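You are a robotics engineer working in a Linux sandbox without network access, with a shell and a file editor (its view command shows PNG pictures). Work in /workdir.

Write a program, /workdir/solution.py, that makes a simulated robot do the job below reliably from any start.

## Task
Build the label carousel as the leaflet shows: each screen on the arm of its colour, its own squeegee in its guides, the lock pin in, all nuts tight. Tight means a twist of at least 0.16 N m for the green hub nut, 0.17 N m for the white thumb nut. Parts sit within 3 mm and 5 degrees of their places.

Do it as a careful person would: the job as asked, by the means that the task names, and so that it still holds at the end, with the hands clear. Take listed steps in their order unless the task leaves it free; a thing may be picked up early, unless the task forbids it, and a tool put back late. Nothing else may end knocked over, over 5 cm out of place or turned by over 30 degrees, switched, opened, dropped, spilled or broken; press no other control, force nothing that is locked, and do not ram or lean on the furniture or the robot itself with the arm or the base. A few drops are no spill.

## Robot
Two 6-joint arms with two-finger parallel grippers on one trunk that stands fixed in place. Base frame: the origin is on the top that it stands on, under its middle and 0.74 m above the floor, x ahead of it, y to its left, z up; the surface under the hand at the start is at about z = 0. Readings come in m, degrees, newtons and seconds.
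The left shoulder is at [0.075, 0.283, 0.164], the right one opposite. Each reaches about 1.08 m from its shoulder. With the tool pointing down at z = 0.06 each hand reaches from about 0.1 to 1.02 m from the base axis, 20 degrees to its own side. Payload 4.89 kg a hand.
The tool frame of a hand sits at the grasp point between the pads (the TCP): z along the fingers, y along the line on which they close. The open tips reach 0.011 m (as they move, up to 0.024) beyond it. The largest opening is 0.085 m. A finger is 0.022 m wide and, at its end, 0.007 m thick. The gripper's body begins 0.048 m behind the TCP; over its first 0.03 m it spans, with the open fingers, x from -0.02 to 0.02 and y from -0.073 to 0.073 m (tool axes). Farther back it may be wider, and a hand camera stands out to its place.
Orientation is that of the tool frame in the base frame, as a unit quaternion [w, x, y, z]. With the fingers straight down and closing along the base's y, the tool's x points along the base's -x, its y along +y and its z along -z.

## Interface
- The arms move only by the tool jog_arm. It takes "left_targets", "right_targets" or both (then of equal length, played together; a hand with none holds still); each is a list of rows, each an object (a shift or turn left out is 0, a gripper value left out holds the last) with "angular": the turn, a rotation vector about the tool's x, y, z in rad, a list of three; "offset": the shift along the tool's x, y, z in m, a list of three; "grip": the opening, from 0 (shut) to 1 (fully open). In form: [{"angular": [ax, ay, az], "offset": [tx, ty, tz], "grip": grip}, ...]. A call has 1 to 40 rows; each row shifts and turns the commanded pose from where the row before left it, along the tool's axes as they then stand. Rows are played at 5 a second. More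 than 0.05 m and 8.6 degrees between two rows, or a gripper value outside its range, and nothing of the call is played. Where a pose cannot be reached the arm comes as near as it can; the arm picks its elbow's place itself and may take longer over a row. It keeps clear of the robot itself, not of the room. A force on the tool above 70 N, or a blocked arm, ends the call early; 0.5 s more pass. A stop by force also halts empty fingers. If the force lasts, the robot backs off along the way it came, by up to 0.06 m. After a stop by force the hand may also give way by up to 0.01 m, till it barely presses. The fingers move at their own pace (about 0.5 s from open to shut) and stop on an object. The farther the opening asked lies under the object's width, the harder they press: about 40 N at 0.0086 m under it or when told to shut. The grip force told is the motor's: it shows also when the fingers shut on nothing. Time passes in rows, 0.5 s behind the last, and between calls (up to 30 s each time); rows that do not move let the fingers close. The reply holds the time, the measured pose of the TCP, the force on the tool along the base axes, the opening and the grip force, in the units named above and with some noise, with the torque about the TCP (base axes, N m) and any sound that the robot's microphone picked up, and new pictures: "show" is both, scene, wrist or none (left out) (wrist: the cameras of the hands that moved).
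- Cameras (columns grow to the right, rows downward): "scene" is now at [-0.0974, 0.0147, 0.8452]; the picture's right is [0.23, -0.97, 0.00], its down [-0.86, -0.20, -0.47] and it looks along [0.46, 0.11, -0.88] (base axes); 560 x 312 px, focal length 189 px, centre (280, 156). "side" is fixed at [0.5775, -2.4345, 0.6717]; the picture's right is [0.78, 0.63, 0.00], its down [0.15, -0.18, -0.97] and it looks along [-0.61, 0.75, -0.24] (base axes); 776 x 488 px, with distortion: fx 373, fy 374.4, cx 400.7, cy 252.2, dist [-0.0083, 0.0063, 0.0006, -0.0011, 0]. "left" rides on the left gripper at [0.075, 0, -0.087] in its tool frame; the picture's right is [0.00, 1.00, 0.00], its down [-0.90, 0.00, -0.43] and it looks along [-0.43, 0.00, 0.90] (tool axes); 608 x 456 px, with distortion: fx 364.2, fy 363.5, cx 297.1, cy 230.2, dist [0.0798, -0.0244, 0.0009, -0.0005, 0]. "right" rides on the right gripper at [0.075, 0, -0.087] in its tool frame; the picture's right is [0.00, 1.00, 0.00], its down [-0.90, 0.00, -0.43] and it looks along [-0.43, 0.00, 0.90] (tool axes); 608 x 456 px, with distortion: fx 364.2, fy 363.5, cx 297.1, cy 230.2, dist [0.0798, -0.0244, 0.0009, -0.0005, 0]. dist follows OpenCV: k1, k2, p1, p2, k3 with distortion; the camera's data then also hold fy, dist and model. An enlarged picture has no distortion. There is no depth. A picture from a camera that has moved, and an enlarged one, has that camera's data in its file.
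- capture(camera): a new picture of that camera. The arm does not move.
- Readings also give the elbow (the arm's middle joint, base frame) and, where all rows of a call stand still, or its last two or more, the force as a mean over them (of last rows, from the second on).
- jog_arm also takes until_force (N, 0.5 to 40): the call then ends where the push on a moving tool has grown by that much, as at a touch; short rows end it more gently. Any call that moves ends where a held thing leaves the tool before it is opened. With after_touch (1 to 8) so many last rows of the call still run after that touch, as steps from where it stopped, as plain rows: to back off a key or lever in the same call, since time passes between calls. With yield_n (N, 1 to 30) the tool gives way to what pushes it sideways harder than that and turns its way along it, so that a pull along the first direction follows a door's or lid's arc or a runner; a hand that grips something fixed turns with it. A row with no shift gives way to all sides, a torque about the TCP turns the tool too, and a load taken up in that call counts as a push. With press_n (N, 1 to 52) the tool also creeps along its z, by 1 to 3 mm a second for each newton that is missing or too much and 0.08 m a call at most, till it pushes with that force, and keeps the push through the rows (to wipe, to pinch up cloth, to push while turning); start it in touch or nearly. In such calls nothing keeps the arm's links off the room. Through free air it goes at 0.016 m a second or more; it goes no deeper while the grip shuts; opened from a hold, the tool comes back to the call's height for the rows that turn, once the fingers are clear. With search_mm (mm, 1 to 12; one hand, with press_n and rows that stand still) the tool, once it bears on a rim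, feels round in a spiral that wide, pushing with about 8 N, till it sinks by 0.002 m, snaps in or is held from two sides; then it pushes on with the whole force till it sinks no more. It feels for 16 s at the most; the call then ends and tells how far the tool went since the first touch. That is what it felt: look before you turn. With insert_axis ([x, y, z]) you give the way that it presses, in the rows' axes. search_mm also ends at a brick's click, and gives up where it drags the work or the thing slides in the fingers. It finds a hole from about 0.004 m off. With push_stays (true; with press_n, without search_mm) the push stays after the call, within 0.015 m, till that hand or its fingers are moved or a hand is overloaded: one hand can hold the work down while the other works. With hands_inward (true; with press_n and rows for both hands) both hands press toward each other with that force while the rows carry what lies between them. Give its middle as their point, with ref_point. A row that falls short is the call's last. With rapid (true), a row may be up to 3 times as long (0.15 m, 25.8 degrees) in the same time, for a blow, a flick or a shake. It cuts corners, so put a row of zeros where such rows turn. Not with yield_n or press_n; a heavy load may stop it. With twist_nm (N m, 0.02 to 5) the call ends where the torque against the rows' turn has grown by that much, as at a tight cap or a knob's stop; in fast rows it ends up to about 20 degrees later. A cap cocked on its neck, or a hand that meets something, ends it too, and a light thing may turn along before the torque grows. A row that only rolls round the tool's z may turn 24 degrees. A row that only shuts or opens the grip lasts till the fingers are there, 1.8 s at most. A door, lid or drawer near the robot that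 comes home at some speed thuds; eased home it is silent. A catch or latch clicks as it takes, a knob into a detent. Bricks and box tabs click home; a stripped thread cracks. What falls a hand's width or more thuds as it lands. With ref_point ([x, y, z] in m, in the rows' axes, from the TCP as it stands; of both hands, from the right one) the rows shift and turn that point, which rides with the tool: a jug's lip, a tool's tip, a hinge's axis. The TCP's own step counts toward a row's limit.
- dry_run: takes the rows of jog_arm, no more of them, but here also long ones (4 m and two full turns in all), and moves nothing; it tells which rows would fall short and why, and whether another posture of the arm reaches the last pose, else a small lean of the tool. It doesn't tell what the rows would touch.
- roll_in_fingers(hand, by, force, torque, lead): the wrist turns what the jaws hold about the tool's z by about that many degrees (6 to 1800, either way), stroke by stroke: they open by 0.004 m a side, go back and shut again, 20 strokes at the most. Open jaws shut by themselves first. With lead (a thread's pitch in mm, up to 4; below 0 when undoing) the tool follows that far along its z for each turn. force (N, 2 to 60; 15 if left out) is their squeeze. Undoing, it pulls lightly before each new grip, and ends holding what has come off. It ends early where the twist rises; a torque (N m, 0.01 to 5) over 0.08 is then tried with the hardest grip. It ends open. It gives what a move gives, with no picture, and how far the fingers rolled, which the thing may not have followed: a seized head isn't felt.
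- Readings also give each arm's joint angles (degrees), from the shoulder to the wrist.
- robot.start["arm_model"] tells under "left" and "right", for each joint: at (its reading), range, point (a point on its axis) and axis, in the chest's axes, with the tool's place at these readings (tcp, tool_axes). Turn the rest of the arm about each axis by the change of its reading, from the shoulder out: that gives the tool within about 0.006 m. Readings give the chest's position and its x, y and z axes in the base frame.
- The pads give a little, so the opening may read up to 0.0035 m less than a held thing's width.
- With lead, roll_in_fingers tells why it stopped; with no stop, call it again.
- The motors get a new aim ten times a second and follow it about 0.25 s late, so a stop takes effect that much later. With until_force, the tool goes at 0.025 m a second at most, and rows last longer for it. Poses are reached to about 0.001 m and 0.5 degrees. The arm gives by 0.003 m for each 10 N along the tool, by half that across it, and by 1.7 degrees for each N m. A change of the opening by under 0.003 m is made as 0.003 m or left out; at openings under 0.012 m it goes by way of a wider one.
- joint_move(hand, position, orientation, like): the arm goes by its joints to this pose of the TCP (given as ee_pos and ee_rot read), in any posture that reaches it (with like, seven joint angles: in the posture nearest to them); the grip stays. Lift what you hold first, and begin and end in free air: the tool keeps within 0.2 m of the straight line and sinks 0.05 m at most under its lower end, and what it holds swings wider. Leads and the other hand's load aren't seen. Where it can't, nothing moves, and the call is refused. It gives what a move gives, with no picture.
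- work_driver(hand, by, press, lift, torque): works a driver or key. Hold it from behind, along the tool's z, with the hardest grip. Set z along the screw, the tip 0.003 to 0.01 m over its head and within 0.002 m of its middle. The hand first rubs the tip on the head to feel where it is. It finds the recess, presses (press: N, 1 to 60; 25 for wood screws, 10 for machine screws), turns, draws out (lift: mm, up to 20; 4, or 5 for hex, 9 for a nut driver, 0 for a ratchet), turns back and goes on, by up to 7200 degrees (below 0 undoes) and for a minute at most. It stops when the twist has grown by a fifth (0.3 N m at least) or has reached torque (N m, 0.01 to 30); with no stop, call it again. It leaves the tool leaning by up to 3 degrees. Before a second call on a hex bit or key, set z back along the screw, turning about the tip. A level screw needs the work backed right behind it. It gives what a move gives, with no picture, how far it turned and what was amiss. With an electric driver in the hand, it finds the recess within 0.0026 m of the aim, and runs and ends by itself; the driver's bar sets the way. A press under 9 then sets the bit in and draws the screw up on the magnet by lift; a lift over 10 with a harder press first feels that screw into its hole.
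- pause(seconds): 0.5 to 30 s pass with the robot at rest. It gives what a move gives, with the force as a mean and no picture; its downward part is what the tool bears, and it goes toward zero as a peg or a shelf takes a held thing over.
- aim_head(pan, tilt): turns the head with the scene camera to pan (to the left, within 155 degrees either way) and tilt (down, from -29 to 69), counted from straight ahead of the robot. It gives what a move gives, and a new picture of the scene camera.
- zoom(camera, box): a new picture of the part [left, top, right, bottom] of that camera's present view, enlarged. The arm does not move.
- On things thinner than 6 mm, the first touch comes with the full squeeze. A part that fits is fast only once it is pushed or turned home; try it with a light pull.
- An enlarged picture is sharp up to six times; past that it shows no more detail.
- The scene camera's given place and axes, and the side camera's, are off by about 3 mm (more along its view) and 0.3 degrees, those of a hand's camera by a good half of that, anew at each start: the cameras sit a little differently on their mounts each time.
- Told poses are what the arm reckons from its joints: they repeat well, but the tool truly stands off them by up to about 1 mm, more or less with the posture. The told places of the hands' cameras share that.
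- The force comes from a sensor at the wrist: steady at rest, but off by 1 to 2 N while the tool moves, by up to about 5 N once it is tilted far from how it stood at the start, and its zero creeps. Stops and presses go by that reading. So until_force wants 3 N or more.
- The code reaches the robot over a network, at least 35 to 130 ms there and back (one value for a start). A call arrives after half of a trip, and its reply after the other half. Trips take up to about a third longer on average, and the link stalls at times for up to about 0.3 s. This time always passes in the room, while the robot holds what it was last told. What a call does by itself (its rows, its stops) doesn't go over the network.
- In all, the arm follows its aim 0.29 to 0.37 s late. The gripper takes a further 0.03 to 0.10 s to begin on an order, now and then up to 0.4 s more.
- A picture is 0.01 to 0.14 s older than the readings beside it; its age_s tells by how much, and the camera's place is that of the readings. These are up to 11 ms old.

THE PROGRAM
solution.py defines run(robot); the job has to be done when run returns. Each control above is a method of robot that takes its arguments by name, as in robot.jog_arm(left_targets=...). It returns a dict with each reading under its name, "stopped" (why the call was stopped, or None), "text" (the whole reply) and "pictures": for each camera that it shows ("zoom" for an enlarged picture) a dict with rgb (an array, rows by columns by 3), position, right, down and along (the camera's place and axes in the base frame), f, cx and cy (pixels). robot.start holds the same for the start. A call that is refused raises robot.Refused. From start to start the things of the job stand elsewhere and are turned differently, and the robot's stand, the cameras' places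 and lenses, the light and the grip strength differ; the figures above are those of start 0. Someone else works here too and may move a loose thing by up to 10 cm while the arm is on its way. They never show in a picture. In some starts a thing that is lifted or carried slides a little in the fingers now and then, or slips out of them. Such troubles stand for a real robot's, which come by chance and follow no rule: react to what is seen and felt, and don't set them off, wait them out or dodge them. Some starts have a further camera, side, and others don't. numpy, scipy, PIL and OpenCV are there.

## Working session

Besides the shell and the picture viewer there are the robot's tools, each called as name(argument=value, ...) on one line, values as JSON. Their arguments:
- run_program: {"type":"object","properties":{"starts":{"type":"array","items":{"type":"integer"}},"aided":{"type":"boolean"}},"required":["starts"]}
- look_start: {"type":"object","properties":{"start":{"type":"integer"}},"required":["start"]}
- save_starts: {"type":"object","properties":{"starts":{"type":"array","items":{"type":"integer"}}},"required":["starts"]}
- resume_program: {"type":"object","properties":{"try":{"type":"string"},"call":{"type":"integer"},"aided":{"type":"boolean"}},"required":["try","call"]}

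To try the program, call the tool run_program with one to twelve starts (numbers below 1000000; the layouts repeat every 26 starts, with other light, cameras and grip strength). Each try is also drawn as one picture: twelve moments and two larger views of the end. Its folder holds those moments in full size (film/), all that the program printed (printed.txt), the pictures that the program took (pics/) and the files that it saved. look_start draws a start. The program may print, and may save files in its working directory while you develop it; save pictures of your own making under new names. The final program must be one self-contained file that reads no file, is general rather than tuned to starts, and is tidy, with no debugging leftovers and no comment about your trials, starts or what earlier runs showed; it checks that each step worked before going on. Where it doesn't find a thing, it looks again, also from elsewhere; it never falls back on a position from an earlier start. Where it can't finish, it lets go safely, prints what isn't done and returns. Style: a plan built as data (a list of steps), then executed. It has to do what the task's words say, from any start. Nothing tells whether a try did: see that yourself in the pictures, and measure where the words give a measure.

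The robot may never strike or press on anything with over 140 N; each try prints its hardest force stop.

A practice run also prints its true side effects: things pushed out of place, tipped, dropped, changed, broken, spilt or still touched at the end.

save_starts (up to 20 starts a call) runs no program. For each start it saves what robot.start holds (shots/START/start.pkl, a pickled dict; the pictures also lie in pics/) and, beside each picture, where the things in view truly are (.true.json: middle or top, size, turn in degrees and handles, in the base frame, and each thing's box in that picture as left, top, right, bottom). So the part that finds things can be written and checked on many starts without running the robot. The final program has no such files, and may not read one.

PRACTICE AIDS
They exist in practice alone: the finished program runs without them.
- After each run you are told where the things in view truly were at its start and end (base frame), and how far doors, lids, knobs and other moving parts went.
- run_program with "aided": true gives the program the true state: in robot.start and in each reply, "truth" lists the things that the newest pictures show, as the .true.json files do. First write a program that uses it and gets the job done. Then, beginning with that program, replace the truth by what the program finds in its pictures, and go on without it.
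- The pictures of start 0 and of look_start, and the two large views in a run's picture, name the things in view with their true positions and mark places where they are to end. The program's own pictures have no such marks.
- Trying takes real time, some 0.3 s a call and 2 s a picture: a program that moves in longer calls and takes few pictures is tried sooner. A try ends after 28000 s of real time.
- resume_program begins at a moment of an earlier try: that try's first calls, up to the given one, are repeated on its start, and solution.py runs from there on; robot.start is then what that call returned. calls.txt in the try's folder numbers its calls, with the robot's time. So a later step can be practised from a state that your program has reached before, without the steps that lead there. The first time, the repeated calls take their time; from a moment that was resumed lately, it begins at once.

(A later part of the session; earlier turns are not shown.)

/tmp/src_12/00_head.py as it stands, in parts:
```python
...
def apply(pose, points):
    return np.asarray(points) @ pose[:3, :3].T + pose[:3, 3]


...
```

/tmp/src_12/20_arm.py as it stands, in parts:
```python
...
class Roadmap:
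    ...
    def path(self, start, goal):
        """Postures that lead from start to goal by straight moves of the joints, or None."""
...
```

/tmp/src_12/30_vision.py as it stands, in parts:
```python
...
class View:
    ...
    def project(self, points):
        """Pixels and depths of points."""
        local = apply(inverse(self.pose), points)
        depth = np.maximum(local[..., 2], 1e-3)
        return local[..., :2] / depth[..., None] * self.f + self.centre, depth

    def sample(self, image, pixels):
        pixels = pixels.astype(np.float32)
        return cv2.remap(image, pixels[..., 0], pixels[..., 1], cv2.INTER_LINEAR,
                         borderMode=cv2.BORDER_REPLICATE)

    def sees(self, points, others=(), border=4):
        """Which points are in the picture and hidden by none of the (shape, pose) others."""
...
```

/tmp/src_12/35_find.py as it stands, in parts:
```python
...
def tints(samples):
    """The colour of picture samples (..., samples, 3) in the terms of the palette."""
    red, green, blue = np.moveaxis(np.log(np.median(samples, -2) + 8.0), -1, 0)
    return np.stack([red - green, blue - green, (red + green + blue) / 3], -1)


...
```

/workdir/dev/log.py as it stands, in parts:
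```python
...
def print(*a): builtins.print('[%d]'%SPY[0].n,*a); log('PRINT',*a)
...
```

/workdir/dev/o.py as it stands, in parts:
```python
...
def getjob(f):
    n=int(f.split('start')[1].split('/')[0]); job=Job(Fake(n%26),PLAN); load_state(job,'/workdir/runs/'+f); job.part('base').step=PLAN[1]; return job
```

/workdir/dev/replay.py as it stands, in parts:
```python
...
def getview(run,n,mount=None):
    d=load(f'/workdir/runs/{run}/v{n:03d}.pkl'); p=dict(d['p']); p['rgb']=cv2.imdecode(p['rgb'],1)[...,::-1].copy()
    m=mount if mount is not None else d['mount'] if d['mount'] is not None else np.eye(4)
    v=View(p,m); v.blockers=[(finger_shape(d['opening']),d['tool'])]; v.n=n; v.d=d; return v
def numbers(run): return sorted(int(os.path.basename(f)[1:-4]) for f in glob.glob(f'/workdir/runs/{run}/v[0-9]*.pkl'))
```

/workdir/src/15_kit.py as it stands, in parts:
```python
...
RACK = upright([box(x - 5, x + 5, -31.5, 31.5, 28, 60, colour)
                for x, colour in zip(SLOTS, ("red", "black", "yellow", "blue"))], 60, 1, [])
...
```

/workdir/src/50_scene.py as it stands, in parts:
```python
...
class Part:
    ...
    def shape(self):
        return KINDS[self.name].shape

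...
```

```bash
cd /workdir && sed -n 1,290p src/70_job.py
```

```text
# ---------------------------------------------------------------- making way for the carousel

PLAY = 2 * DEG  # so far the locked rotor can turn either way


def level(pose):
    return flat(pose[0, 3], pose[1, 3], yaw_of(pose), pose[2, 3])


def slid(before, after):
    """The level motion from one pose to another."""
    return flat(*after[:2, 3], yaw_of(after)) @ inverse(flat(*before[:2, 3], yaw_of(before)))


def usual_grasp(grasp):
    return grasp.cost < SPARE


def upright_grasp(grasp):
    return usual_grasp(grasp) and grasp.tool[2, 2] < -0.999


def suiting(step):
    """The test for a grasp with which a step's part can be mounted."""
    return upright_grasp if step.thread else usual_grasp


class Site(Carrier):
    """Knows where the parts belong, and keeps the way there free."""

    def __init__(self, robot, plan):
        super().__init__(robot, Counter(step.part for step in plan if step.part))
        self.plan = [step for step in plan if step.part and step.host]
        self.next_site = None  # where the base is about to go

    def part(self, name):
        return next(part for part in self.parts if part.name == name)

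    def loose(self):
        return [part for part in self.parts if not part.step]

    def mounted(self):
        return [part for part in self.parts if part.step]

    def remaining(self):
        return [step for step in self.plan if not any(step is part.step for part in self.parts)]

    def target(self, step):
        """Where a step's part belongs, by what is known of the part that it goes on."""
        host = next((part for part in self.mounted() if part.name == step.host), self.part("base"))
        pose, seat = host.pose if self.next_site is None else self.next_site, inverse(host.step.seat) @ step.seat
        x, y, _ = apply(pose, seat[:3, 3] * [1, 1, 0.5])
        return flat(x, y, yaw_of(pose @ seat), step.seat[2, 3])

    def goals(self, step):
        """The poses in which a step's part may be let go."""
        return [raised(self.target(step), step.short) @ spin for spin in turns(KINDS[step.part].symmetry)]

    def ghosts(self):
        """The parts that are still to be mounted, where they will be."""
        if not self.mounted():
            return []
        base = [] if self.next_site is None else [(BASE.shape, self.next_site)]
        return base + [(KINDS[step.part].shape, self.target(step)) for step in self.remaining()]

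    # ---- moving loose parts out of the way

    def move_away(self, part):
        """Lay a loose part down where it is in nobody's way and can be taken for its own step."""
        step = next(step for step in self.remaining() if step.part == part.name)
        self.set_aside(part, self.goals(step), suiting(step), self.ghosts())

    def uncover(self, part):
        """Where a loose part cannot be taken for its neighbours, move one of those away."""
        if self.takings(part, self.things(part)):
            return
        others = [other for other in self.loose() if other is not part and not other.racked]
        for other in sorted(others, key=lambda other: distances([(other.shape, other.pose)], part.middle))[:4]:
            if self.takings(part, self.things(part, other)) and self.takings(other, self.things(other)):
                return self.move_away(other)

    def make_room(self, step):
        """Move away the loose parts that could no longer be taken after a step."""
        ghost = [(KINDS[step.part].shape, self.target(step))]
        for part in self.loose():
            if part.name != step.part and not part.racked and distances(ghost, part.middle) < 0.2:
                staying = self.things(*self.loose())
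                if not self.takings(part, staying + ghost) and self.takings(part, staying):
                    self.uncover(part)
                    self.move_away(part)

    # ---- where the base should stand

    def leeway(self, site):
        """How far the finished carousel keeps from what is fixed, with its base at a site."""
        parts = [(BASE.shape, site)] + [(KINDS[step.part].shape, site @ step.seat) for step in self.plan]
        points = np.vstack([apply(pose, shape.skin(16 * MM)) for shape, pose in parts if shape.radius > 0.035])
        return distances(self.surroundings() + self.fixtures(), points).min()

    def hardship(self, site):
        """How awkward the worst step is with the base at a site; infinite if the carousel cannot be built."""
        built, worst = self.fixtures() + [(BASE.shape, site)], 0.0 if self.leeway(site) > 4 * MM else np.inf
        for step in itertools.takewhile(lambda _: worst < np.inf, self.plan):
            kind, seat = KINDS[step.part], site @ step.seat
            options = list(filter(suiting(step), grasps(kind.shape, kind.rests[0])))
            ways = self.usable(options, [raised(seat, step.short) @ spin for spin in turns(kind.symmetry)], built)
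            worst = max(worst, min((way[0] for way in ways), default=np.inf))
            built.append((kind.shape, seat))
        return worst

    def better_site(self, base):
        """A near site with room to spare, of those to which the base trails when it is drawn by its block."""
        pivot, middle = shift(-0.15), shift(*BASE.shape.middle)
        sites = [level(base.pose) @ pivot @ turn("z", swing * DEG) @ shift(ahead) @ inverse(pivot)
                 for swing in range(-30, 31, 5) for ahead in np.arange(-0.12, 0.22, 0.03)]
        sites = sorted((site for site in sites if self.leeway(site) > 18 * MM),
                       key=lambda site: apart(site @ middle, base.pose @ middle))[:10]
        costs = [self.hardship(site) + 0.05 * rank for rank, site in enumerate(sites)]
        if min(costs, default=np.inf) == np.inf:
            raise Trouble("there is no site with room for the carousel")
        return sites[int(np.argmin(costs))]

    def drag(self, base, site):
        """Slide the base over the bench by its block, after clearing its way."""
        self.next_site = site
        track = [(base.shape, pose) for pose in line(base.pose, site, 10 * MM)]
        for part in self.loose():
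            if distances(track, part.skin).min() < 12 * MM:
                self.uncover(part)
                self.move_away(part)
        self.next_site = None
        way = self.direct(base, [site], usual_grasp)
        if way is None:
            raise Trouble("the base cannot be reached")
        self.seize(way)
        way.arm.feel(site @ inverse(way.arm.load_pose), 4 * MM, 40)
        self.let_go(way.arm)
        self.remeasure(way.arm, base)

    # ---- keeping track of the carousel

    def follow(self, part, pose):
        """Take the carousel along with the base or the rotor, which has been seen at a pose."""
        motion, locked = slid(part.pose, pose), any(other.name == "lock pin" for other in self.mounted())
        together = part.name == "base" or (locked and abs(yaw_of(motion)) > 2 * PLAY)
        under = motion if together else shift(*(pose - part.pose)[:2, 3])
        for other in self.mounted():
            other.pose = (under if other.name in ("base", "platen", "lock pin") else motion) @ other.pose

    def find_carousel(self):
        """Look from high above for the carousel, by its large parts."""
        base, keys = self.part("base"), [part for part in self.mounted() if part.shape.radius > 0.07]
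        above = (aimed(base.pose[:3, 3], 0.5, heading * DEG, 20 * DEG) for heading in range(-135, 181, 45))
        self.adrift = True
        try:
            for view in self.overlook(above):
                for key in sorted(keys, key=lambda part: -part.step.seat[2, 3]):
                    rest, middle = on_ledge(key.rest, key.step.seat[2, 3]), key.middle[:2]
                    for pose in candidates(view, key.shape, rest, middle - 0.15, middle + 0.15, 4):
                        found = fit([view], key.shape, slid(key.pose, pose) @ key.pose, spread=TUMBLED)
                        if convincing(view, key.shape, found):
                            return self.follow(key, found.pose)
        finally:
            self.adrift = False


# ---------------------------------------------------------------- putting parts on the carousel

HOVER = 12 * MM  # a part waits this far above the first thing that it can touch
STROKES, LOOSE = 10, 0.9 * MM  # so many strokes at most run a nut down to this far above its seat
EASING = 100 * DEG  # a nut that is turned back this far no longer clamps
SEATED = np.array([3 * MM, 3 * MM, 0.5 * MM, 0.8 * DEG, 0.8 * DEG, 4 * DEG])
PLACED = np.array([3 * MM, 3 * MM, 4 * MM, 2 * DEG, 2 * DEG, 5 * DEG])


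def wall_grasps(screen):
    return [grasp for grasp in grasps(screen.shape, screen.rest) if abs(grasp.tool[1, 3] * grasp.tool[1, 1]) > 0.035]


def round_about(part, heading):
    """Poses of the tool from which its camera looks at a part, beginning at a heading."""
    return (aimed(part.middle, 0.25, heading + k * 70 * DEG, 12 * DEG) for k in range(5))


class Job(Site):
    """The skills that the plan's steps name."""

    def __init__(self, robot, plan):
        super().__init__(robot, plan)
        self.eased = set()  # the nuts that have been loosened for a while

    # ---- what all mounting has in common

    def astray(self, step):
        """The parts that an earlier try has left on a step's seat."""
        middle = apply(self.target(step), KINDS[step.part].shape.middle)
        return [part for part in self.at_hand(step) if norm(part.middle - middle) < 0.03]

    def check_seat(self, step):
        """A part that went missing over its seat may have fallen into place."""
        part = Part(step.part, raised(self.target(step), step.entry / 2 if step.thread else step.short))
        lost = step.part in self.missing() and self.last_seen is not None
        if lost and norm((part.middle - self.last_seen)[:2]) < 0.06:
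            for view in itertools.islice(self.overlook(round_about(part, 0), part.outline), 2):
                found = best_fit([view], part.shape, part.pose, PLACED, others=self.things())
                if convincing(view, part.shape, found, self.things()):
                    return self.parts.append(Part(step.part, found.pose))

    def fetch(self, step):
        """Get a step's part into a hand, with a grasp that will also do for mounting it; tell which arm."""
        for arm in self.arms:
            if arm.load and arm.offers > 0:
                self.check_hold(arm)
                return arm
        self.empty_hands(self.ghosts())
        self.check_seat(step)
        self.search(step)
        self.make_room(step)
        for _ in range(6):
            parts = self.astray(step) or self.at_hand(step)
            way = cheapest(filter(None, (self.direct(part, self.goals(step), suiting(step)) for part in parts)))
            if way:
                self.note("way", way)
                if step.thread and self.astray(step):
                    self.unscrew(way, step.thread[0])
                else:
                    self.take(way)
                way.arm.offers = 2
                return way.arm
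            part = max(parts, key=lambda part: bool(self.takings(part, self.things(part))))
            if part.racked:
                break
            self.uncover(part)
            self.move_away(part)
        raise Trouble(f"the {step.part} cannot be brought to its place")

    def measure_host(self, host, views, seat):
        found = best_fit(views, host.shape, host.pose, SEATED, shift(*seat), self.things(host))
        self.note("host", found, host, views)
        if found.score < (0.45 if host.name == "base" else 0.6):  # the base's grey edges are faint
            self.find_carousel()
            raise Trouble(f"the {host.name} is not where it was")
        if host.shape not in SCREENS:  # these have play of their own
            self.follow(host, found.pose)
        host.pose = found.pose

    def line_up(self, arm, step):
        """Hover over the seat, measure the host and the load, and tell the tool's pose when the part is home."""
        part, host, goal = arm.load, self.part(step.host), self.place_for(arm, self.goals(step), self.things())
        arm.offers = 0 if goal is None else arm.offers - 1
        if goal is None:
            raise Trouble(f"the {part.name} cannot be mounted as it is held")
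        spin = inverse(raised(self.target(step), step.short)) @ goal
        hover = raised(self.target(step) @ spin @ inverse(arm.load_pose), step.entry + HOVER)
        seat = apply(goal, part.shape.middle * [0.4, 1, 0])
        outlook, views = self.outlook(arm, hover, host, seat), []
        self.travel(arm, outlook)
        self.check_hold(arm)
        if apart(outlook, hover) > MM:
            views.append(arm.look(around(seat, 0.06)))
            views[0].blockers.append((part.shape, arm.pose @ arm.load_pose))
            arm.glide(hover)
            self.check_hold(arm)
        views.append(arm.look(np.vstack([around(seat, 0.03), apply(arm.pose @ arm.load_pose, part.shape.surround)])))
        if not self.measure_load(arm, views[-1]):
            arm.offers = 0
            raise Trouble(f"the {part.name} has slid too far in the fingers")
        self.measure_host(host, views, seat)
        home = self.target(step) @ spin @ inverse(arm.load_pose)
        arm.settle(raised(home, step.entry + 3 * MM))
        return home

    def lower(self, arm, home, aim, enough):
        """Lower the load toward a height over home; where it catches higher than enough, let it find its way."""
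        for coaxing in ({"yield_n": 2}, {"search_mm": 3}, {"yield_n": 2}, None):
            arm.feel(raised(arm.pose, home[2, 3] + aim - arm.pose[2, 3]), 3 * MM, 5)
            self.note("lower", arm, home)
            self.check_hold(arm)
            if arm.pose[2, 3] - home[2, 3] < enough:
                return
            if coaxing:
                arm.press(8, 3, **coaxing)
        arm.glide(raised(arm.pose, ABOVE), 10 * MM)
        raise Trouble(f"the {arm.load.name} does not go down")

    def choose(self, part, options, poses):
        """The best arm and grasp for a part on the carousel at one of some poses, and the tool's pose for that."""
        choices = self.usable(options, poses, self.things(part))
```

```bash
cd /workdir && sed -n 291,560p src/70_job.py
```

```text
        if not choices:
            raise Trouble(f"the {part.name} cannot be reached")
        _, arm, grasp, pose = min(choices, key=lambda choice: choice[0] + 0.5 * self.parked(choice[1]))
        return arm, grasp, pose @ grasp.tool

    def push_home(self, part, step):
        """Press a part into its seat with the tips of the shut fingers; tell which arm did it."""
        tips = Grasp(shift(z=part.shape.high[2] + tip_reach(0)) @ POINTING_DOWN, 0)
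        seated = raised(level(part.pose), step.seat[2, 3] - part.pose[2, 3])
        arm, _, tool = self.choose(part, [tips], [seated @ spin for spin in turns(0)])
        self.spread(arm, 0)
        self.travel(arm, raised(tool, 18 * MM))
        arm.feel(tool, 3 * MM, 5)
        for force in (15, 30, 40, 50):
            arm.press(force, 6)
            self.note("lower", arm, tool)
            if arm.pose[2, 3] - tool[2, 3] < 0.6 * MM and force > 15:
                break
        arm.glide(raised(tool, ABOVE))
        arm.grip(40 * MM)
        return arm

    def free_turn(self, arm, opening):
        """By what angles the empty hand can turn about its axis from where it stands, back and on."""
        angles = np.arange(-35, 36) * 10 * DEG
        postures = arm.joints - np.outer(angles, np.eye(6)[5]) * arm.chain.mirror[1]
        room = self.space(arm, [], opening).clearance(postures)
        blocked = (room < min(0.0, room[35]) - MM) | (np.abs(postures[:, 5]) > 168 * DEG)
        return angles[blocked & (angles < 0)].max() + 10 * DEG, angles[blocked & (angles > 0)].min() - 10 * DEG

    def run_down(self, arm, seat, pitch):
        """Turn the held nut nearly down its stud, in long strokes of the wrist; the fingers end open round it."""
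        opening, askew = arm.grasp.width + 2 * GAP, untwist(arm.load_pose @ arm.grasp.tool)
        height = (arm.pose @ arm.load_pose - seat)[2, 3]
        arm.load, askew = None, norm(askew[:2]) > 1.5 * MM or norm(askew[3:5]) > 2.5 * DEG
        for stroke in range(STROKES):
            wanted = 0.0 if askew and stroke == 0 else (height - LOOSE) / pitch * 2 * np.pi
            angle = np.clip(wanted, 0, self.free_turn(arm, opening)[1])
            stopped = arm.spin(angle, pitch, twist_nm=0.12)
            self.note("spin", angle / DEG, stopped, arm.moment, arm.force)
            height -= pitch * angle / (2 * np.pi)
            arm.grip(opening)
            over = shift(*seat[:3, 3] + (height + arm.grasp.tool[2, 3]) * UP)
            if lean_of(arm.pose @ POINTING_DOWN) > DEG:
                arm.glide(over @ turn("z", yaw_of(arm.pose) + np.pi) @ POINTING_DOWN, 5 * MM)
            back, on = self.free_turn(arm, opening)
            done = stopped or height < LOOSE + 0.1 * pitch or stroke == STROKES - 1
            arm.spin((back + on) / 2 if done else back)
            arm.glide(over @ turn("z", yaw_of(arm.pose) + np.pi) @ POINTING_DOWN)
            if done:
                return
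            arm.grip(arm.grasp.width - 6 * MM)

    def tighten(self, arm, pitch, torque):
        """Roll the nut between the open fingers until it resists with the torque, and rise; tell whether it did."""
        stops = (arm.roll(720, lead=pitch / MM, torque=torque)["stopped"] or "" for _ in range(4))
        tight = any("torque asked" in stop for stop in stops)
        arm.glide(raised(arm.pose, ABOVE), 20 * MM)
        return tight

    def unscrew(self, way, pitch):
        """Take a nut off its stud again."""
        self.seize(way)
        arm, width = way.arm, way.grasp.width
        for _ in range(3):
            arm.roll(-1800, lead=-pitch / MM, torque=0.5)
            if arm.opening < width + 2 * MM:  # the fingers stay shut on what has come off
                arm.grip(width - 10 * MM)
                arm.glide(raised(arm.pose, ABOVE), 15 * MM)
                return self.check_hold(arm)
        self.let_go(arm)
        raise Trouble(f"the {way.part.name} does not come off its stud")

    def confirm(self, arm, part, step):
        """Look at a part that has been let go, and count it as mounted if it is in its place."""
        target, others, body, seen = self.target(step), self.things(part), part.shape.solids[0].centre, False
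        part.pose = supposed = raised(part.pose, target[2, 3] - part.pose[2, 3])
        elsewhere = self.overlook(round_about(part, yaw_of(arm.pose)), part.outline)
        for view in itertools.chain([arm.look(part.outline)], itertools.islice(elsewhere, 2)):
            found = best_fit([view], part.shape, supposed, PLACED, others=others)
            self.note("placed", found, part, view, target)
            if found.score > 0.6 and found.count > 20:
                seen, part.pose, off = True, found.pose, apply(found.pose, body) - apply(target, body)
                if norm(off[:2]) < 4.5 * MM and abs(off[2]) < 3 * MM and lean_of(found.pose) < 6.5 * DEG:
                    part.pose, part.step = raised(found.pose, -off[2]), step
                    return
        if not seen:
            self.forget(part, "is not on the carousel")
        raise Trouble(f"the {part.name} does not sit in its place")

    # ---- taking the play out of the carousel

    def bearing(self, *parts):
        """Look from above how some parts lie, and tell how the rotor is turned, which the thumb nuts show."""
        nuts, base = [part for part in self.parts if part.name == "thumb nut"], self.part("base").pose
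        above = [level(base) @ turn("z", heading * DEG) @ aimed([0.23 * distance, 0, 0.08], distance, 0, 20 * DEG)
                 for distance in (0.45, 0.35) for heading in (45, -45, 135, -135, 0, 90, -90, 180)]
        for view in self.overlook(above, np.vstack([part.outline for part in (*parts, *nuts)])):
            seen = []
            for part in (*parts, *nuts):
                found = best_fit([view], part.shape, part.pose, others=self.things(part))
                if convincing(view, part.shape, found, self.things(part), expected=part.name == "base"):
                    part.pose = found.pose
                    seen.append(part)
            if set(parts) <= set(seen) and len(seen) >= len(parts) + 3:
                seats, places = np.transpose([(complex(*nut.step.seat[:2, 3]), complex(*nut.pose[:2, 3]))
                                              for nut in seen[len(parts):]])
                return np.angle(np.vdot(seats - seats.mean(), places))
        raise Trouble(f"the {parts[0].name} is not to be seen")

    def skew(self, screen):
        """By what angle a screen is off its arm."""
        rotor = self.bearing(screen)
        return wrap(yaw_of(screen.pose) - yaw_of(screen.step.seat) - rotor)

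    def straddle(self, part, options, poses):
        """Bring open fingers round a part on the carousel; tell the arm and its grasp."""
        arm, grasp, tool = self.choose(part, options, poses)
        self.spread(arm, grasp.width + 2 * GAP)
        self.travel(arm, raised(tool, 45 * MM))
        found = best_fit([arm.look(part.outline)], part.shape, part.pose, others=self.things(part))
        if found.score > 0.6:
            tool, part.pose = slid(part.pose, found.pose) @ tool, found.pose
        arm.glide(raised(tool, 25 * MM))
        if arm.feel(tool, 5 * MM, 5):
            arm.glide(raised(tool, ABOVE), 20 * MM)
            raise Trouble(f"the fingers do not get round the {part.name}")
        return arm, grasp

    def straddle_nut(self, nut):
        options = list(filter(upright_grasp, grasps(nut.shape, nut.rest)))
        return self.straddle(nut, options, alike(level(nut.pose), nut.rest))

    def ease(self, nut):
        arm, grasp = self.straddle_nut(nut)
        self.eased.add(nut)
        back, on = self.free_turn(arm, arm.opening)
        ahead = np.clip(back + EASING, 0, on)
        arm.spin(ahead)
        arm.grip(grasp.width - 10 * MM)
        arm.spin(max(back - ahead, -EASING), nut.step.thread[0])
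        arm.grip(grasp.width + 2 * GAP)
        arm.glide(raised(arm.pose, ABOVE), 20 * MM)

    def swing(self, screen, angle, pivot):
        """Take a screen by a side wall, and turn it about the point of its arm that lies so far out."""
        poses = [raised(screen.pose, 2 * MM) @ shift(x) for x in (-0.01, 0, 0.012)]
        arm, grasp = self.straddle(screen, wall_grasps(screen), poses)
        arm.grip(grasp.width - 6 * MM)
        motion = screen.pose @ shift(pivot) @ turn("z", angle) @ shift(-pivot) @ inverse(screen.pose)
        arm.feel(motion @ arm.pose, MM, 12)
        screen.pose = motion @ screen.pose
        arm.grip(grasp.width + 2 * GAP)
        arm.glide(raised(arm.pose, ABOVE), 20 * MM)

    # ---- the skills

    def get_ready(self, step):
        """Find the way about the room, check both cameras and look for the base."""
        left = self.arms[1]
        left.chain.low[0] = min(left.joints[0], 0) - 3 * DEG  # further out, its shoulder might meet the base's spindle
        if self.room is None:
            self.find_room()
        for arm in self.arms:
            if arm.mount is None:
                self.calibrate(arm)
        self.find_leaflet()
        self.survey(0.44, ["base"])
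        left.chain.low[0] = -left.chain.high[0]

    def set_up(self, step):
        """Leave the base where it stands or, if the carousel cannot be built there, slide it a little."""
        self.next_site = None
        self.empty_hands(self.ghosts())
        self.search(step)
        base = self.part("base")
        base.step = step
        if self.hardship(level(base.pose)) == np.inf:
            self.drag(base, self.better_site(base))
            if self.hardship(level(base.pose)) == np.inf:
                raise Trouble("there is not yet room round the base")

    def slide_on(self, step):
        arm = self.fetch(step)
        part, home = arm.load, self.line_up(arm, step)
        self.lower(arm, home, step.short or -2 * MM, step.short + 1.8 * MM)
        self.let_go(arm)
        self.confirm(arm, part, step)

    def lock(self, step):
        """Put the pin through the rotor, draw the rotor round by it until it is over the tube, and press it in."""
        self.check_seat(step)
        started = any(lean_of(pin.pose) < 15 * DEG for pin in self.astray(step))
        if not started or self.failures % 3 == 0:
            arm, rotor, base = self.fetch(step), self.part("rotor"), self.part("base")
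            pin, home = arm.load, self.line_up(arm, step)
            self.lower(arm, home, 12 * MM, 14 * MM)
            swing = level(rotor.pose) @ turn("z", yaw_of(base.pose) - yaw_of(rotor.pose)) @ inverse(level(rotor.pose))
            arm.glide(shift(*(swing @ home - home)[:3, 3]) @ arm.pose, MM)
            rotor.pose = swing @ rotor.pose
            self.lower(arm, home, step.short, 8.3 * MM)
            self.let_go(arm)
            pin.pose[:2, 3] = self.target(step)[:2, 3]
        pin = self.astray(step)[0]
        self.confirm(self.push_home(pin, step), pin, step)

    def screw_on(self, step):
        """Start a nut on its stud, run it down and tighten it."""
        arm, (pitch, torque) = self.fetch(step), step.thread
        nut, home = arm.load, self.line_up(arm, step)
        self.lower(arm, home, step.entry - 7 * MM, step.entry - 2 * MM)
        nut.pose = seat = self.target(step)
        self.run_down(arm, seat, pitch)
        tight = self.tighten(arm, pitch, torque)
        self.confirm(arm, nut, step)
        if not tight:
            nut.step = None
            raise Trouble(f"the {nut.name} does not become tight")
        host = self.part(step.host)
        host.pose = seat @ inverse(step.seat) @ host.step.seat  # the nut has drawn it level

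    def straighten(self, step):
        """A screen has play on its dowels: if its nut has dragged it round, ease that, swing it back and tighten."""
        screen = self.part(step.host)
        nut = next(part for part in self.mounted() if part.step.host == step.host)
        for _ in range(4 if self.failures < 3 else 0):
            skew = self.skew(screen)
            if abs(skew) < (0.6 if nut in self.eased else 1.1) * DEG:
                break
            if nut in self.eased:
                self.swing(screen, -1.2 * skew, 50 * MM)
            else:
                self.ease(nut)
        if nut in self.eased:
            if not self.tighten(self.straddle_nut(nut)[0], *nut.step.thread):
                raise Trouble(f"the {nut.name} does not become tight")
            self.eased.remove(nut)

    def centre(self, step):
        """The rotor has play on the lock pin: swing it, by a screen, until it stands in line with the base."""
        screens = [self.part(f"{colour} screen") for colour in COLOURS]
        screen = min(screens, key=lambda screen: min(
            (way[0] for way in self.usable(wall_grasps(screen), [screen.pose], self.things(screen))), default=np.inf))
        for _ in range(3 if self.failures < 3 else 0):
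            rotor = self.bearing(screen, self.part("base"))
            angle = wrap(yaw_of(self.part("base").pose) - rotor)
            self.note("centre", angle / DEG)
            if abs(angle) < 0.5 * DEG:
                break
            self.swing(screen, np.clip(angle, -PLAY, PLAY), 0.0)

    def withdraw(self, step):
        """Leave nothing in the hands, and take both arms away."""
        self.empty_hands([])
        for arm in sorted(self.arms, key=self.parked):
            self.park(arm)

    def attempt(self, step):
        """Carry out a step, and try it again where it goes wrong; tell whether it is done."""
        for self.failures in range(TRIES):
            try:
                step.skill(self, step)
                return True
            except (Trouble, self.arms[0].robot.Refused) as trouble:
                print(f"{describe(step)}: {trouble}")
        return False

    def note(self, *a):
        pass
```

```bash
cd /workdir && cat dev/o.py && cat dev/x.py && cat dev/inj.py && cat dev/log.py && cat dev/r1.py
```

```text
# offline helpers
exec(open('/workdir/dev/t6.py').read().rsplit("\nif __name__",1)[0])
def getjob(f):
    n=int(f.split('start')[1].split('/')[0]); job=Job(Fake(n%26),PLAN); load_state(job,'/workdir/runs/'+f); job.part('base').step=PLAN[1]; return job
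# quick practice: drop nuts and squeegees, recover them
CHANCE.update({k:0 for k in CHANCE},nut=1,squeegee=1)
def get_and_lay(self,step):
    arm=self.fetch(step); log('GOT',arm.load.name); self.empty_hands(self.ghosts())
def run(robot):
    robot=SPY[0]=Spy(robot); job=Job(robot,PLAN); job.make_room=lambda s:None
    try:
        steps(job,0,1)
        for i in (7,7,7):
            DROPS.clear(); log('TEST',i,job.attempt(PLAN[i]._replace(skill=get_and_lay)))
        for c in ('yellow','black','blue'):
            job.search(PLAN[8+COLOURS.index(c)])
            s=job.part(c+' screen'); s.step=PLAN[8+COLOURS.index(c)]._replace(seat=on_arm(c,0,0))
            k=20+COLOURS.index(c); st=PLAN[k]._replace(seat=on_arm(c,160.5,2)); job.plan=[st if x is PLAN[k] else x for x in job.plan]
            log('TEST',c,job.attempt(st))
    except Exception: print(traceback.format_exc())
# practice only: drop parts on purpose to exercise the recovery
RNG=np.random.default_rng(int(time.time()*1000)%100000); DROPS=Counter()
CHANCE=dict(ring=0.3,platen=0.2,rotor=0.5,collar=0.3,pin=0.3,nut=0.5,screen=0.15,squeegee=0.5)
def drop(arm):
    DROPS[arm.load.name]+=1; log('INJECT',arm.load.name,P(arm.pose@arm.load_pose))
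    arm.grip(arm.grasp.width+12*MM); arm.rest(); arm.grip(arm.grasp.width-10*MM); raise Trouble('injected drop')
_take=Carrier.take
def take(self,way):
    _take(self,way); name=way.part.name
    if DROPS[name]<(3 if name=='thumb nut' else 1) and RNG.random()<CHANCE[name.split()[-1]]:
        way.arm.glide(backed(way.arm.pose,-0.008,way.grasp.slant)@turn('y',RNG.uniform(-0.15,0.15))@turn('x',RNG.uniform(-0.05,0.05))); drop(way.arm)
Carrier.take=take
import pickle,time,traceback,builtins
np.set_printoptions(precision=2,suppress=True,linewidth=220)
def P(p): return '(%.1f %.1f %.1f yaw %.1f lean %.1f)'%(*(p[:3,3]*1000),yaw_of(p)/DEG,min(lean_of(p),np.pi-lean_of(p))/DEG)
def six(p): return untwist(p)*[1e3,1e3,1e3,57.3,57.3,57.3]
class Spy:
    """counts calls, keeps truth"""
    def __init__(s,robot): s._r=robot; s.start=robot.start; s.n=0; s.truth={}; s.Refused=robot.Refused; s.last=None; s.t=0
    def __getattr__(s,name):
        f=getattr(s._r,name)
        def g(**k):
            if s.n>1500 or s.t>3000: raise SystemExit('dev cap')
            r=f(**k); s.n+=1; s.last=r; s.t=r.get('t',s.t)
            for t in r.get('truth',[]) or []:
                if 'centre' in t: s.truth[t['name']]=t
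            if name!='zoom':
                x=' | '.join(l for l in r['text'].splitlines() if not l.startswith(('left_','right_','chest','t:','head','Played','played','left joints allow','right joints allow')))
                if r.get('stopped') and 'as much as was asked' in r['stopped']: x='touch'
                if x: log('     >',name,{a:b for a,b in k.items() if 'targets' not in a and 'axis' not in a},x[:400])
            return r
        return g
SPY=[None]; LOOKS=[0]
def log(*a):
    with open('log.txt','a') as f: builtins.print('[%d t%.0f c%.0f]'%(SPY[0].n,SPY[0].t,time.process_time()),*a,file=f)
def print(*a): builtins.print('[%d]'%SPY[0].n,*a); log('PRINT',*a)
_look=Arm.look
def look(self,points=None):
    v=_look(self,points); v.n=SPY[0].n
    p=dict(SPY[0].last['pictures']['zoom']); p['rgb']=cv2.imencode('.jpg',p['rgb'][...,::-1],[1,97,cv2.IMWRITE_JPEG_SAMPLING_FACTOR,cv2.IMWRITE_JPEG_SAMPLING_FACTOR_444])[1]
    pickle.dump(dict(p=p,mount=self.mount,tool=self.pose,opening=self.opening,side=self.side,truth=SPY[0].last.get('truth'),load=self.load and (self.load.name,self.load_pose)),open('v%03d.pkl'%v.n,'wb'))
    return v
Arm.look=look
def overlay(name,view,shape,pose,others=()):
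    im=np.ascontiguousarray(view.rgb[...,::-1]); m=match_edges(view,shape,pose,MM,others)
    if m:
        for Q,w in zip(view.project(m.points)[0],inliers(m,max(0.8*MM,2*m.pixel))):
            cv2.circle(im,tuple(int(round(c*16)) for c in Q),16,(0,255,0) if w>0.4 else (0,0,255),-1,cv2.LINE_AA,4)
    cv2.imwrite('o%03d_%s.jpg'%(view.n,name.replace(' ','_')),im)
def note(self,what,*a):
    if what=='way':
        w=a[0]; log('WAY',w.part.name,w.arm.side,'cost %.2f'%w.cost,'pick',P(w.start@w.grasp.tool),'place',P(w.goal@w.grasp.tool))
    elif what=='held':
        f,arm,v=a; c=arm.pose@shift(z=0.015); log('  held score %.2f n %.0f'%(f.score,f.count),'change in tool',six(inverse(c)@f.pose@inverse(arm.pose@arm.load_pose)@c),'opening %.1f'%(arm.opening*1e3)); overlay('held',v,arm.load.shape,f.pose)
    elif what=='host':
        f,host,vs=a; log('  host',host.name,'score %.2f n %.0f'%(f.score,f.count),P(f.pose),'change',six(inverse(host.pose)@f.pose),len(vs),'views')
        for v in vs: overlay('host',v,host.shape,f.pose,self.things(host))
    elif what=='lower':
        arm,home=a; log('  lower off',(arm.pose[:3,3]-home[:3,3])*1e3,'F',arm.force,'M',arm.moment,'open %.1f'%(arm.opening*1e3))
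    elif what=='placed':
        f,part,v,tg=a; log('  placed',part.name,'score %.2f n %.0f'%(f.score,f.count),P(f.pose),'target',P(tg)); overlay('placed',v,part.shape,f.pose,self.things(part))
    elif what=='home': pickle.dump((a[0],[(x.load and self.parts.index(x.load),x.load_pose,x.grasp) for x in self.arms]),open('home.pkl','wb')); save_state(self,'home')
    else: log(what,*a)
Job.note=note
_conv=convincing
def convincing(view,shape,found,others=(),expected=False):
    ok=_conv(view,shape,found,others,expected); name=[k for k in KINDS if KINDS[k].shape is shape][0]
    log('  check',name,P(found.pose),'score %.2f n %.0f col %.2f'%(found.score,found.count,colour_error(view,shape,found.pose,others)),'OK' if ok else 'no')
    overlay(name,view,shape,found.pose,others); return ok
_skew=Job.skew
def skew(self,s):
    a=_skew(self,s); log('SKEW',s.name,'%.2f'%(a/DEG)); return a
Job.skew=skew
_cal=calibrate
def calibrate(views,shape,pose):
    m,f=_cal(views,shape,pose); log('mount',six(m),'rack',P(f.pose),'score %.2f'%f.score,len(views)); return m,f
def save_state(job,tag):
    pickle.dump(dict(room=job.room,parts=[(p.name,p.pose,None,p.step and [s is p.step for s in PLAN].index(True)) for p in job.parts],mounts=[a.mount for a in job.arms],leaflets=job.leaflets),open('state_%s.pkl'%tag,'wb')); log('STATE',tag)
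def load_state(job,f):
    s=pickle.load(open(f,'rb')); job.room=s['room']; job.leaflets=s.get('leaflets',[LEAFLET_STAND])
    job.parts=[Part(n,p,None if k is None else next(s for s in PLAN[k:] if s.part==n)) for n,p,r,k in s['parts']]
    for a,m in zip(job.arms,s['mounts']): a.mount=m
def resumed(robot,start,state=None,call=0):
    """job from a resumed moment"""
    s0=pickle.load(open('/workdir/shots/%d/start.pkl'%(start%26),'rb')); s=dict(robot.start)
    s['arm_model']=s0['arm_model']; s['pictures']=s0['pictures']; s.setdefault('chest position',s0['chest position'])
    robot=SPY[0]=Spy(robot); robot.start=s; robot.n=call
    if 'left_ee_pos' not in s: s.update({k:v for k,v in robot.pause(seconds=0.5).items() if k!='pictures'})
    job=Job(robot,PLAN)
    if state: load_state(job,'/workdir/runs/'+state)
    return robot,job
def show(arm,what=''): log(what,P(arm.pose),'open %.1f'%(arm.opening*1e3),'F',arm.force,'M',np.round(arm.moment,3).tolist(),'q6 %.0f'%(arm.joints[5]/DEG))
def steps(job,first,last=99):
    try:
        for i,step in enumerate(PLAN):
            if first<=i<=last:
                save_state(job,i)
                if not job.attempt(step): print('FAILED',i,step.part); break
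        save_state(job,'end')
    except Exception: print(traceback.format_exc())
def holding(job,run):
    home,loads=pickle.load(open('/workdir/runs/%s/home.pkl'%run,'rb'))
    for a,(k,p,w) in zip(job.arms,loads):
        if k is not None: a.load,a.load_pose,a.grasp=job.parts[k],p,w; return a,home
def run(robot):
    robot=SPY[0]=Spy(robot)
    job=Job(robot,PLAN); steps(job,0); job.attempt(LAST); log('END')
```

View /tmp/m.png

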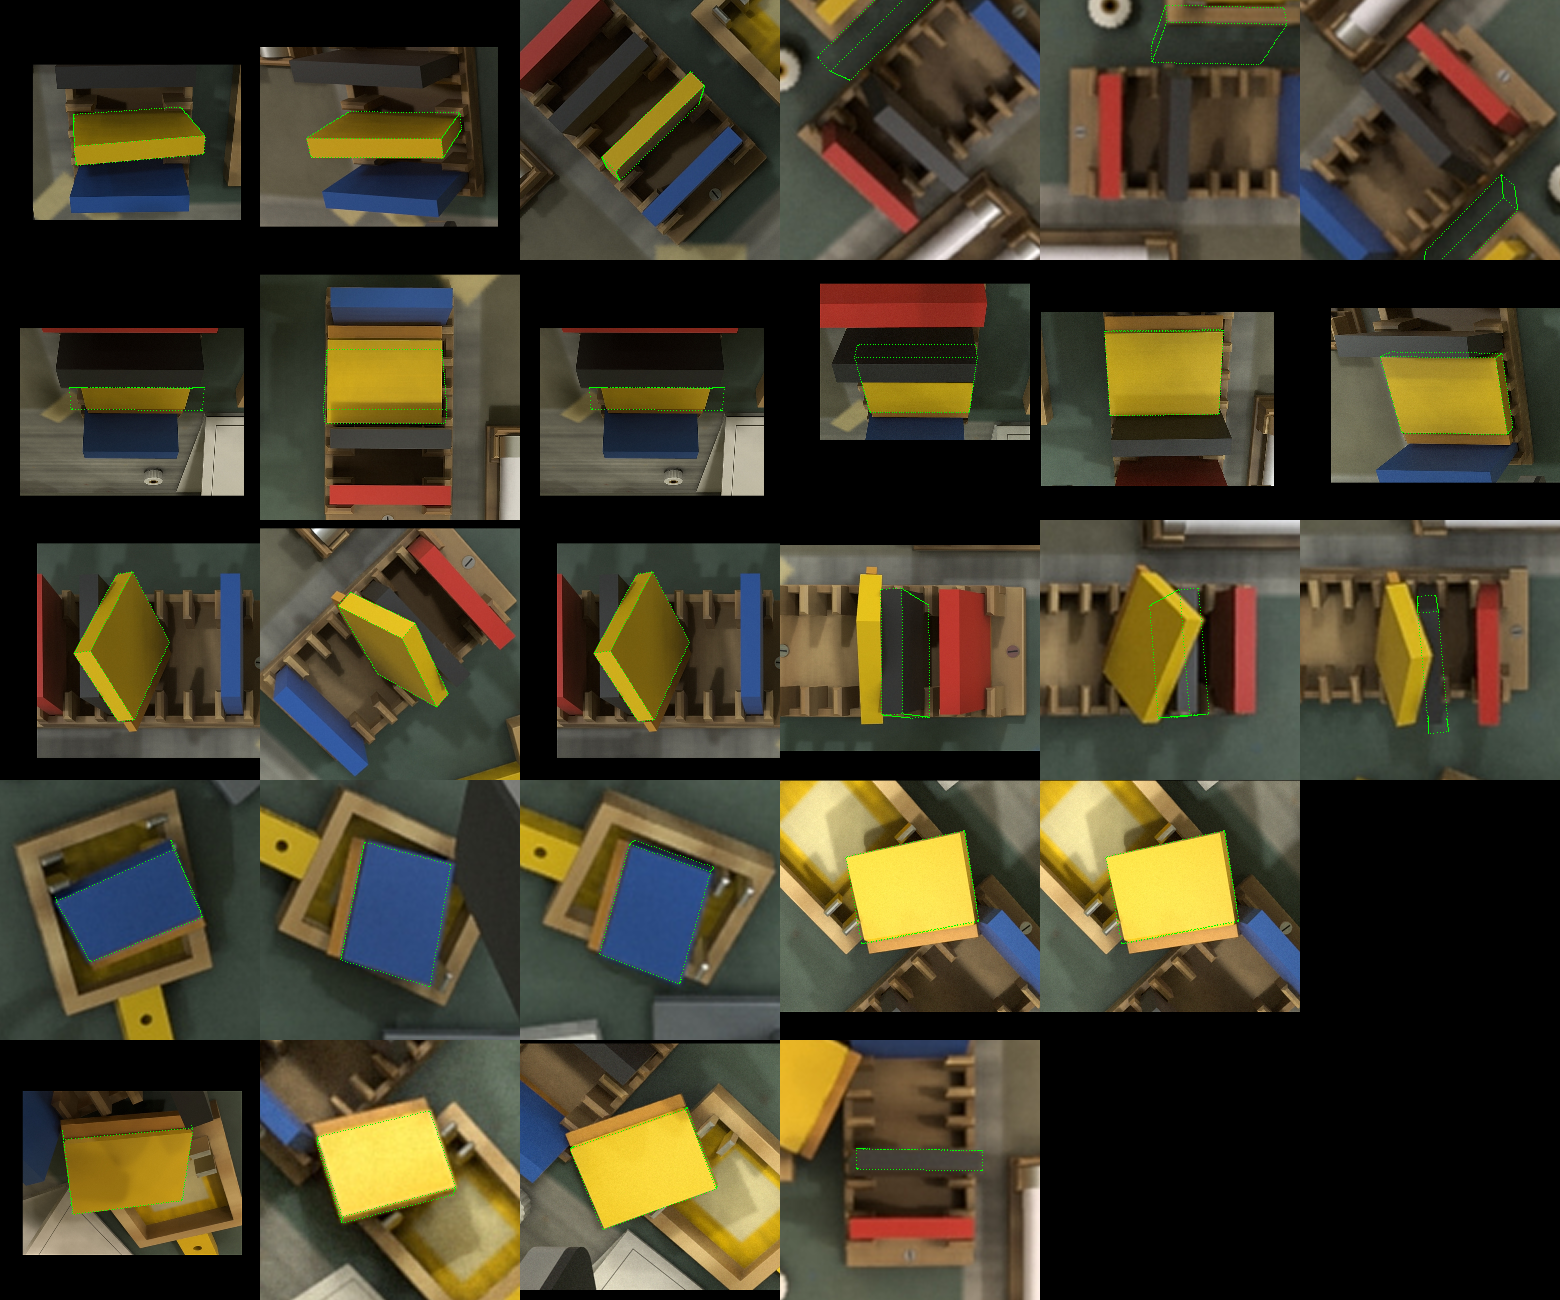

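```bash
cd /workdir && cat > /tmp/g.py <<'E'
exec(open("/workdir/dev/o.py").read())
import glob,os
for d in sorted(glob.glob('/workdir/runs/03[358]_*')+glob.glob('/workdir/runs/02[45]_*')):
    run=os.path.basename(d)
    if not os.path.exists(d+'/state_1.pkl'): continue
    job=getjob(run+'/state_1.pkl'); ns=numbers(run)
    out=[]
    for n in (ns[2],ns[8]):
        v=getview(run,n)
        def T(p): 
            p=apply(job.room,p); p=p[v.sees(p)]
            return tints(v.sample(v.rgb,v.project(p[None])[0])[0]) if len(p) else np.zeros(3)
        out+=[T(RACK.shape.paint['black']),T(np.array([[x,0.05,0] for x in np.linspace(-0.06,0.06,20)])),T(RACK.shape.paint['yellow'])[:2]]
    print(run[-6:],*out)
E
python /tmp/g.py 2>&1 | tail -30
```

```text
art115 [ 0.03 -0.07  4.08] [-0.11 -0.17  4.14] [ 0.22 -1.67] [ 0.02 -0.11  3.84] [-0.11 -0.16  4.  ] [ 0.21 -1.55]
tart32 [ 0.05 -0.07  4.12] [-0.1  -0.18  4.2 ] [ 0.21 -1.71] [ 0.02 -0.06  4.16] [-0.11 -0.2   4.16] [ 0.19 -1.59]
tart39 [-0.07  0.    4.05] [-0.17 -0.09  3.99] [ 0.12 -1.62] [-0.02 -0.04  3.99] [-0.16 -0.15  3.86] [ 0.16 -1.48]
tart43 [ 0.   -0.03  4.1 ] [-0.12 -0.14  4.15] [ 0.18 -1.64] [ 0.   -0.11  3.88] [-0.15 -0.15  4.21] [ 0.19 -1.56]
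tart55 [ 0.02 -0.07  4.13] [-0.12 -0.21  3.86] [ 0.2  -1.65] [ 0.   -0.08  4.19] [-0.11 -0.17  3.85] [ 0.18 -1.43]
tart74 [-0.01 -0.04  4.34] [-0.11 -0.18  4.21] [ 0.06 -1.5 ] [-0.01 -0.04  4.29] [-0.15 -0.2   4.05] [ 0.15 -1.47]
tart44 [ 0.   -0.09  4.05] [-0.12 -0.14  4.38] [ 0.17 -1.55] [ 0.01 -0.07  4.33] [-0.13 -0.17  4.42] [ 0.12 -1.09]
tart65 [-0.02 -0.02  3.84] [-0.19 -0.1   3.88] [ 0.17 -1.6 ] [-0.02  0.    4.09] [-0.16 -0.1   4.09] [ 0.16 -1.49]
tart69 [-0.06  0.05  4.17] [-0.18 -0.08  4.14] [ 0.13 -1.48] [ 0.02 -0.04  3.88] [-0.11 -0.13  4.16] [ 0.22 -1.45]
tart72 [ 0.   -0.1   3.98] [-0.13 -0.22  4.07] [ 0.2  -1.73] [ 0.02 -0.1   3.74] [-0.12 -0.18  3.99] [ 0.21 -1.59]
tart77 [ 0.   -0.1   3.92] [-0.15 -0.14  4.17] [ 0.19 -1.65] [ 0.   -0.03  4.13] [-0.12 -0.14  4.07] [ 0.17 -1.52]
tart97 [-0.02 -0.06  3.92] [-0.18 -0.1   4.03] [ 0.16 -1.58] [ 0.02 -0.05  4.13] [-0.12 -0.22  3.89] [ 0.19 -1.48]
art132 [ 0.05 -0.16  3.95] [-0.09 -0.25  3.95] [ 0.22 -1.79] [ 0.07 -0.14  4.39] [-0.06 -0.24  4.47] [ 0.07 -1.22]
art135 [ 0.02 -0.06  3.96] [-0.07 -0.12  3.7 ] [ 0.19 -1.65] [ 0.02 -0.02  4.16] [-0.1  -0.12  3.79] [ 0.19 -1.39]
art137 [ 0.   -0.06  3.85] [ 0.05 -0.16  3.68] [ 0.19 -1.63] [-0.02 -0.04  3.85] [-0.02 -0.17  4.24] [ 0.18 -1.46]
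art147 [ 0.03 -0.1   4.09] [-0.09 -0.22  4.01] [ 0.23 -1.73] [ 0.02 -0.12  3.73] [-0.1  -0.21  4.01] [ 0.22 -1.59]
art149 [ 0.  -0.1  3.9] [-0.13 -0.15  3.99] [ 0.19 -1.59] [-0.02 -0.02  4.05] [-0.14 -0.14  3.85] [ 0.17 -1.43]
art155 [ 0.   -0.08  3.9 ] [-0.17 -0.14  4.21] [ 0.17 -1.61] [-0.07  0.03  4.05] [-0.2  -0.11  4.06] [ 0.11 -1.45]
art130 [ 0.04 -0.11  3.89] [-0.08 -0.25  3.72] [ 0.22 -1.7 ] [ 0.   -0.06  3.87] [-0.08 -0.21  3.59] [ 0.19 -1.5 ]
art131 [ 0.   -0.04  3.81] [-0.15 -0.17  3.8 ] [ 0.18 -1.69] [ 0.03 -0.07  4.13] [-0.09 -0.14  4.07] [ 0.22 -1.54]
art134 [-0.04 -0.06  3.94] [-0.14 -0.16  3.87] [ 0.15 -1.6 ] [-0.06  0.02  4.48] [-0.16 -0.07  4.29] [ 0.01 -1.33]
art138 [-0.02 -0.09  3.99] [-0.17 -0.19  4.06] [ 0.17 -1.66] [ 0.02 -0.09  4.07] [-0.11 -0.19  4.2 ] [ 0.2 -1.6]
art139 [-0.02 -0.03  4.09] [-0.15 -0.14  4.17] [ 0.17 -1.66] [ 0.   -0.08  4.19] [-0.12 -0.17  4.26] [ 0.19 -1.54]
art140 [ 0.08 -0.11  4.09] [-0.04 -0.23  3.9 ] [ 0.24 -1.69] [ 0.01 -0.07  4.3 ] [-0.11 -0.17  4.26] [ 0.17 -1.49]
art131 [ 0.   -0.04  3.84] [-0.15 -0.17  3.83] [ 0.17 -1.68] [ 0.04 -0.06  3.92] [-0.08 -0.15  3.87] [ 0.23 -1.53]
art138 [-0.04 -0.11  4.01] [-0.13 -0.2   4.06] [ 0.17 -1.67] [ 0.   -0.08  4.1 ] [-0.12 -0.2   4.21] [ 0.2  -1.59]
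art139 [-0.02 -0.03  4.09] [-0.15 -0.15  4.16] [ 0.17 -1.63] [ 0.02 -0.07  4.09] [-0.12 -0.17  4.14] [ 0.19 -1.55]
art140 [ 0.08 -0.11  4.09] [-0.04 -0.27  3.91] [ 0.24 -1.69] [ 0.01 -0.08  4.28] [-0.12 -0.16  4.25] [ 0.16 -1.51]
```

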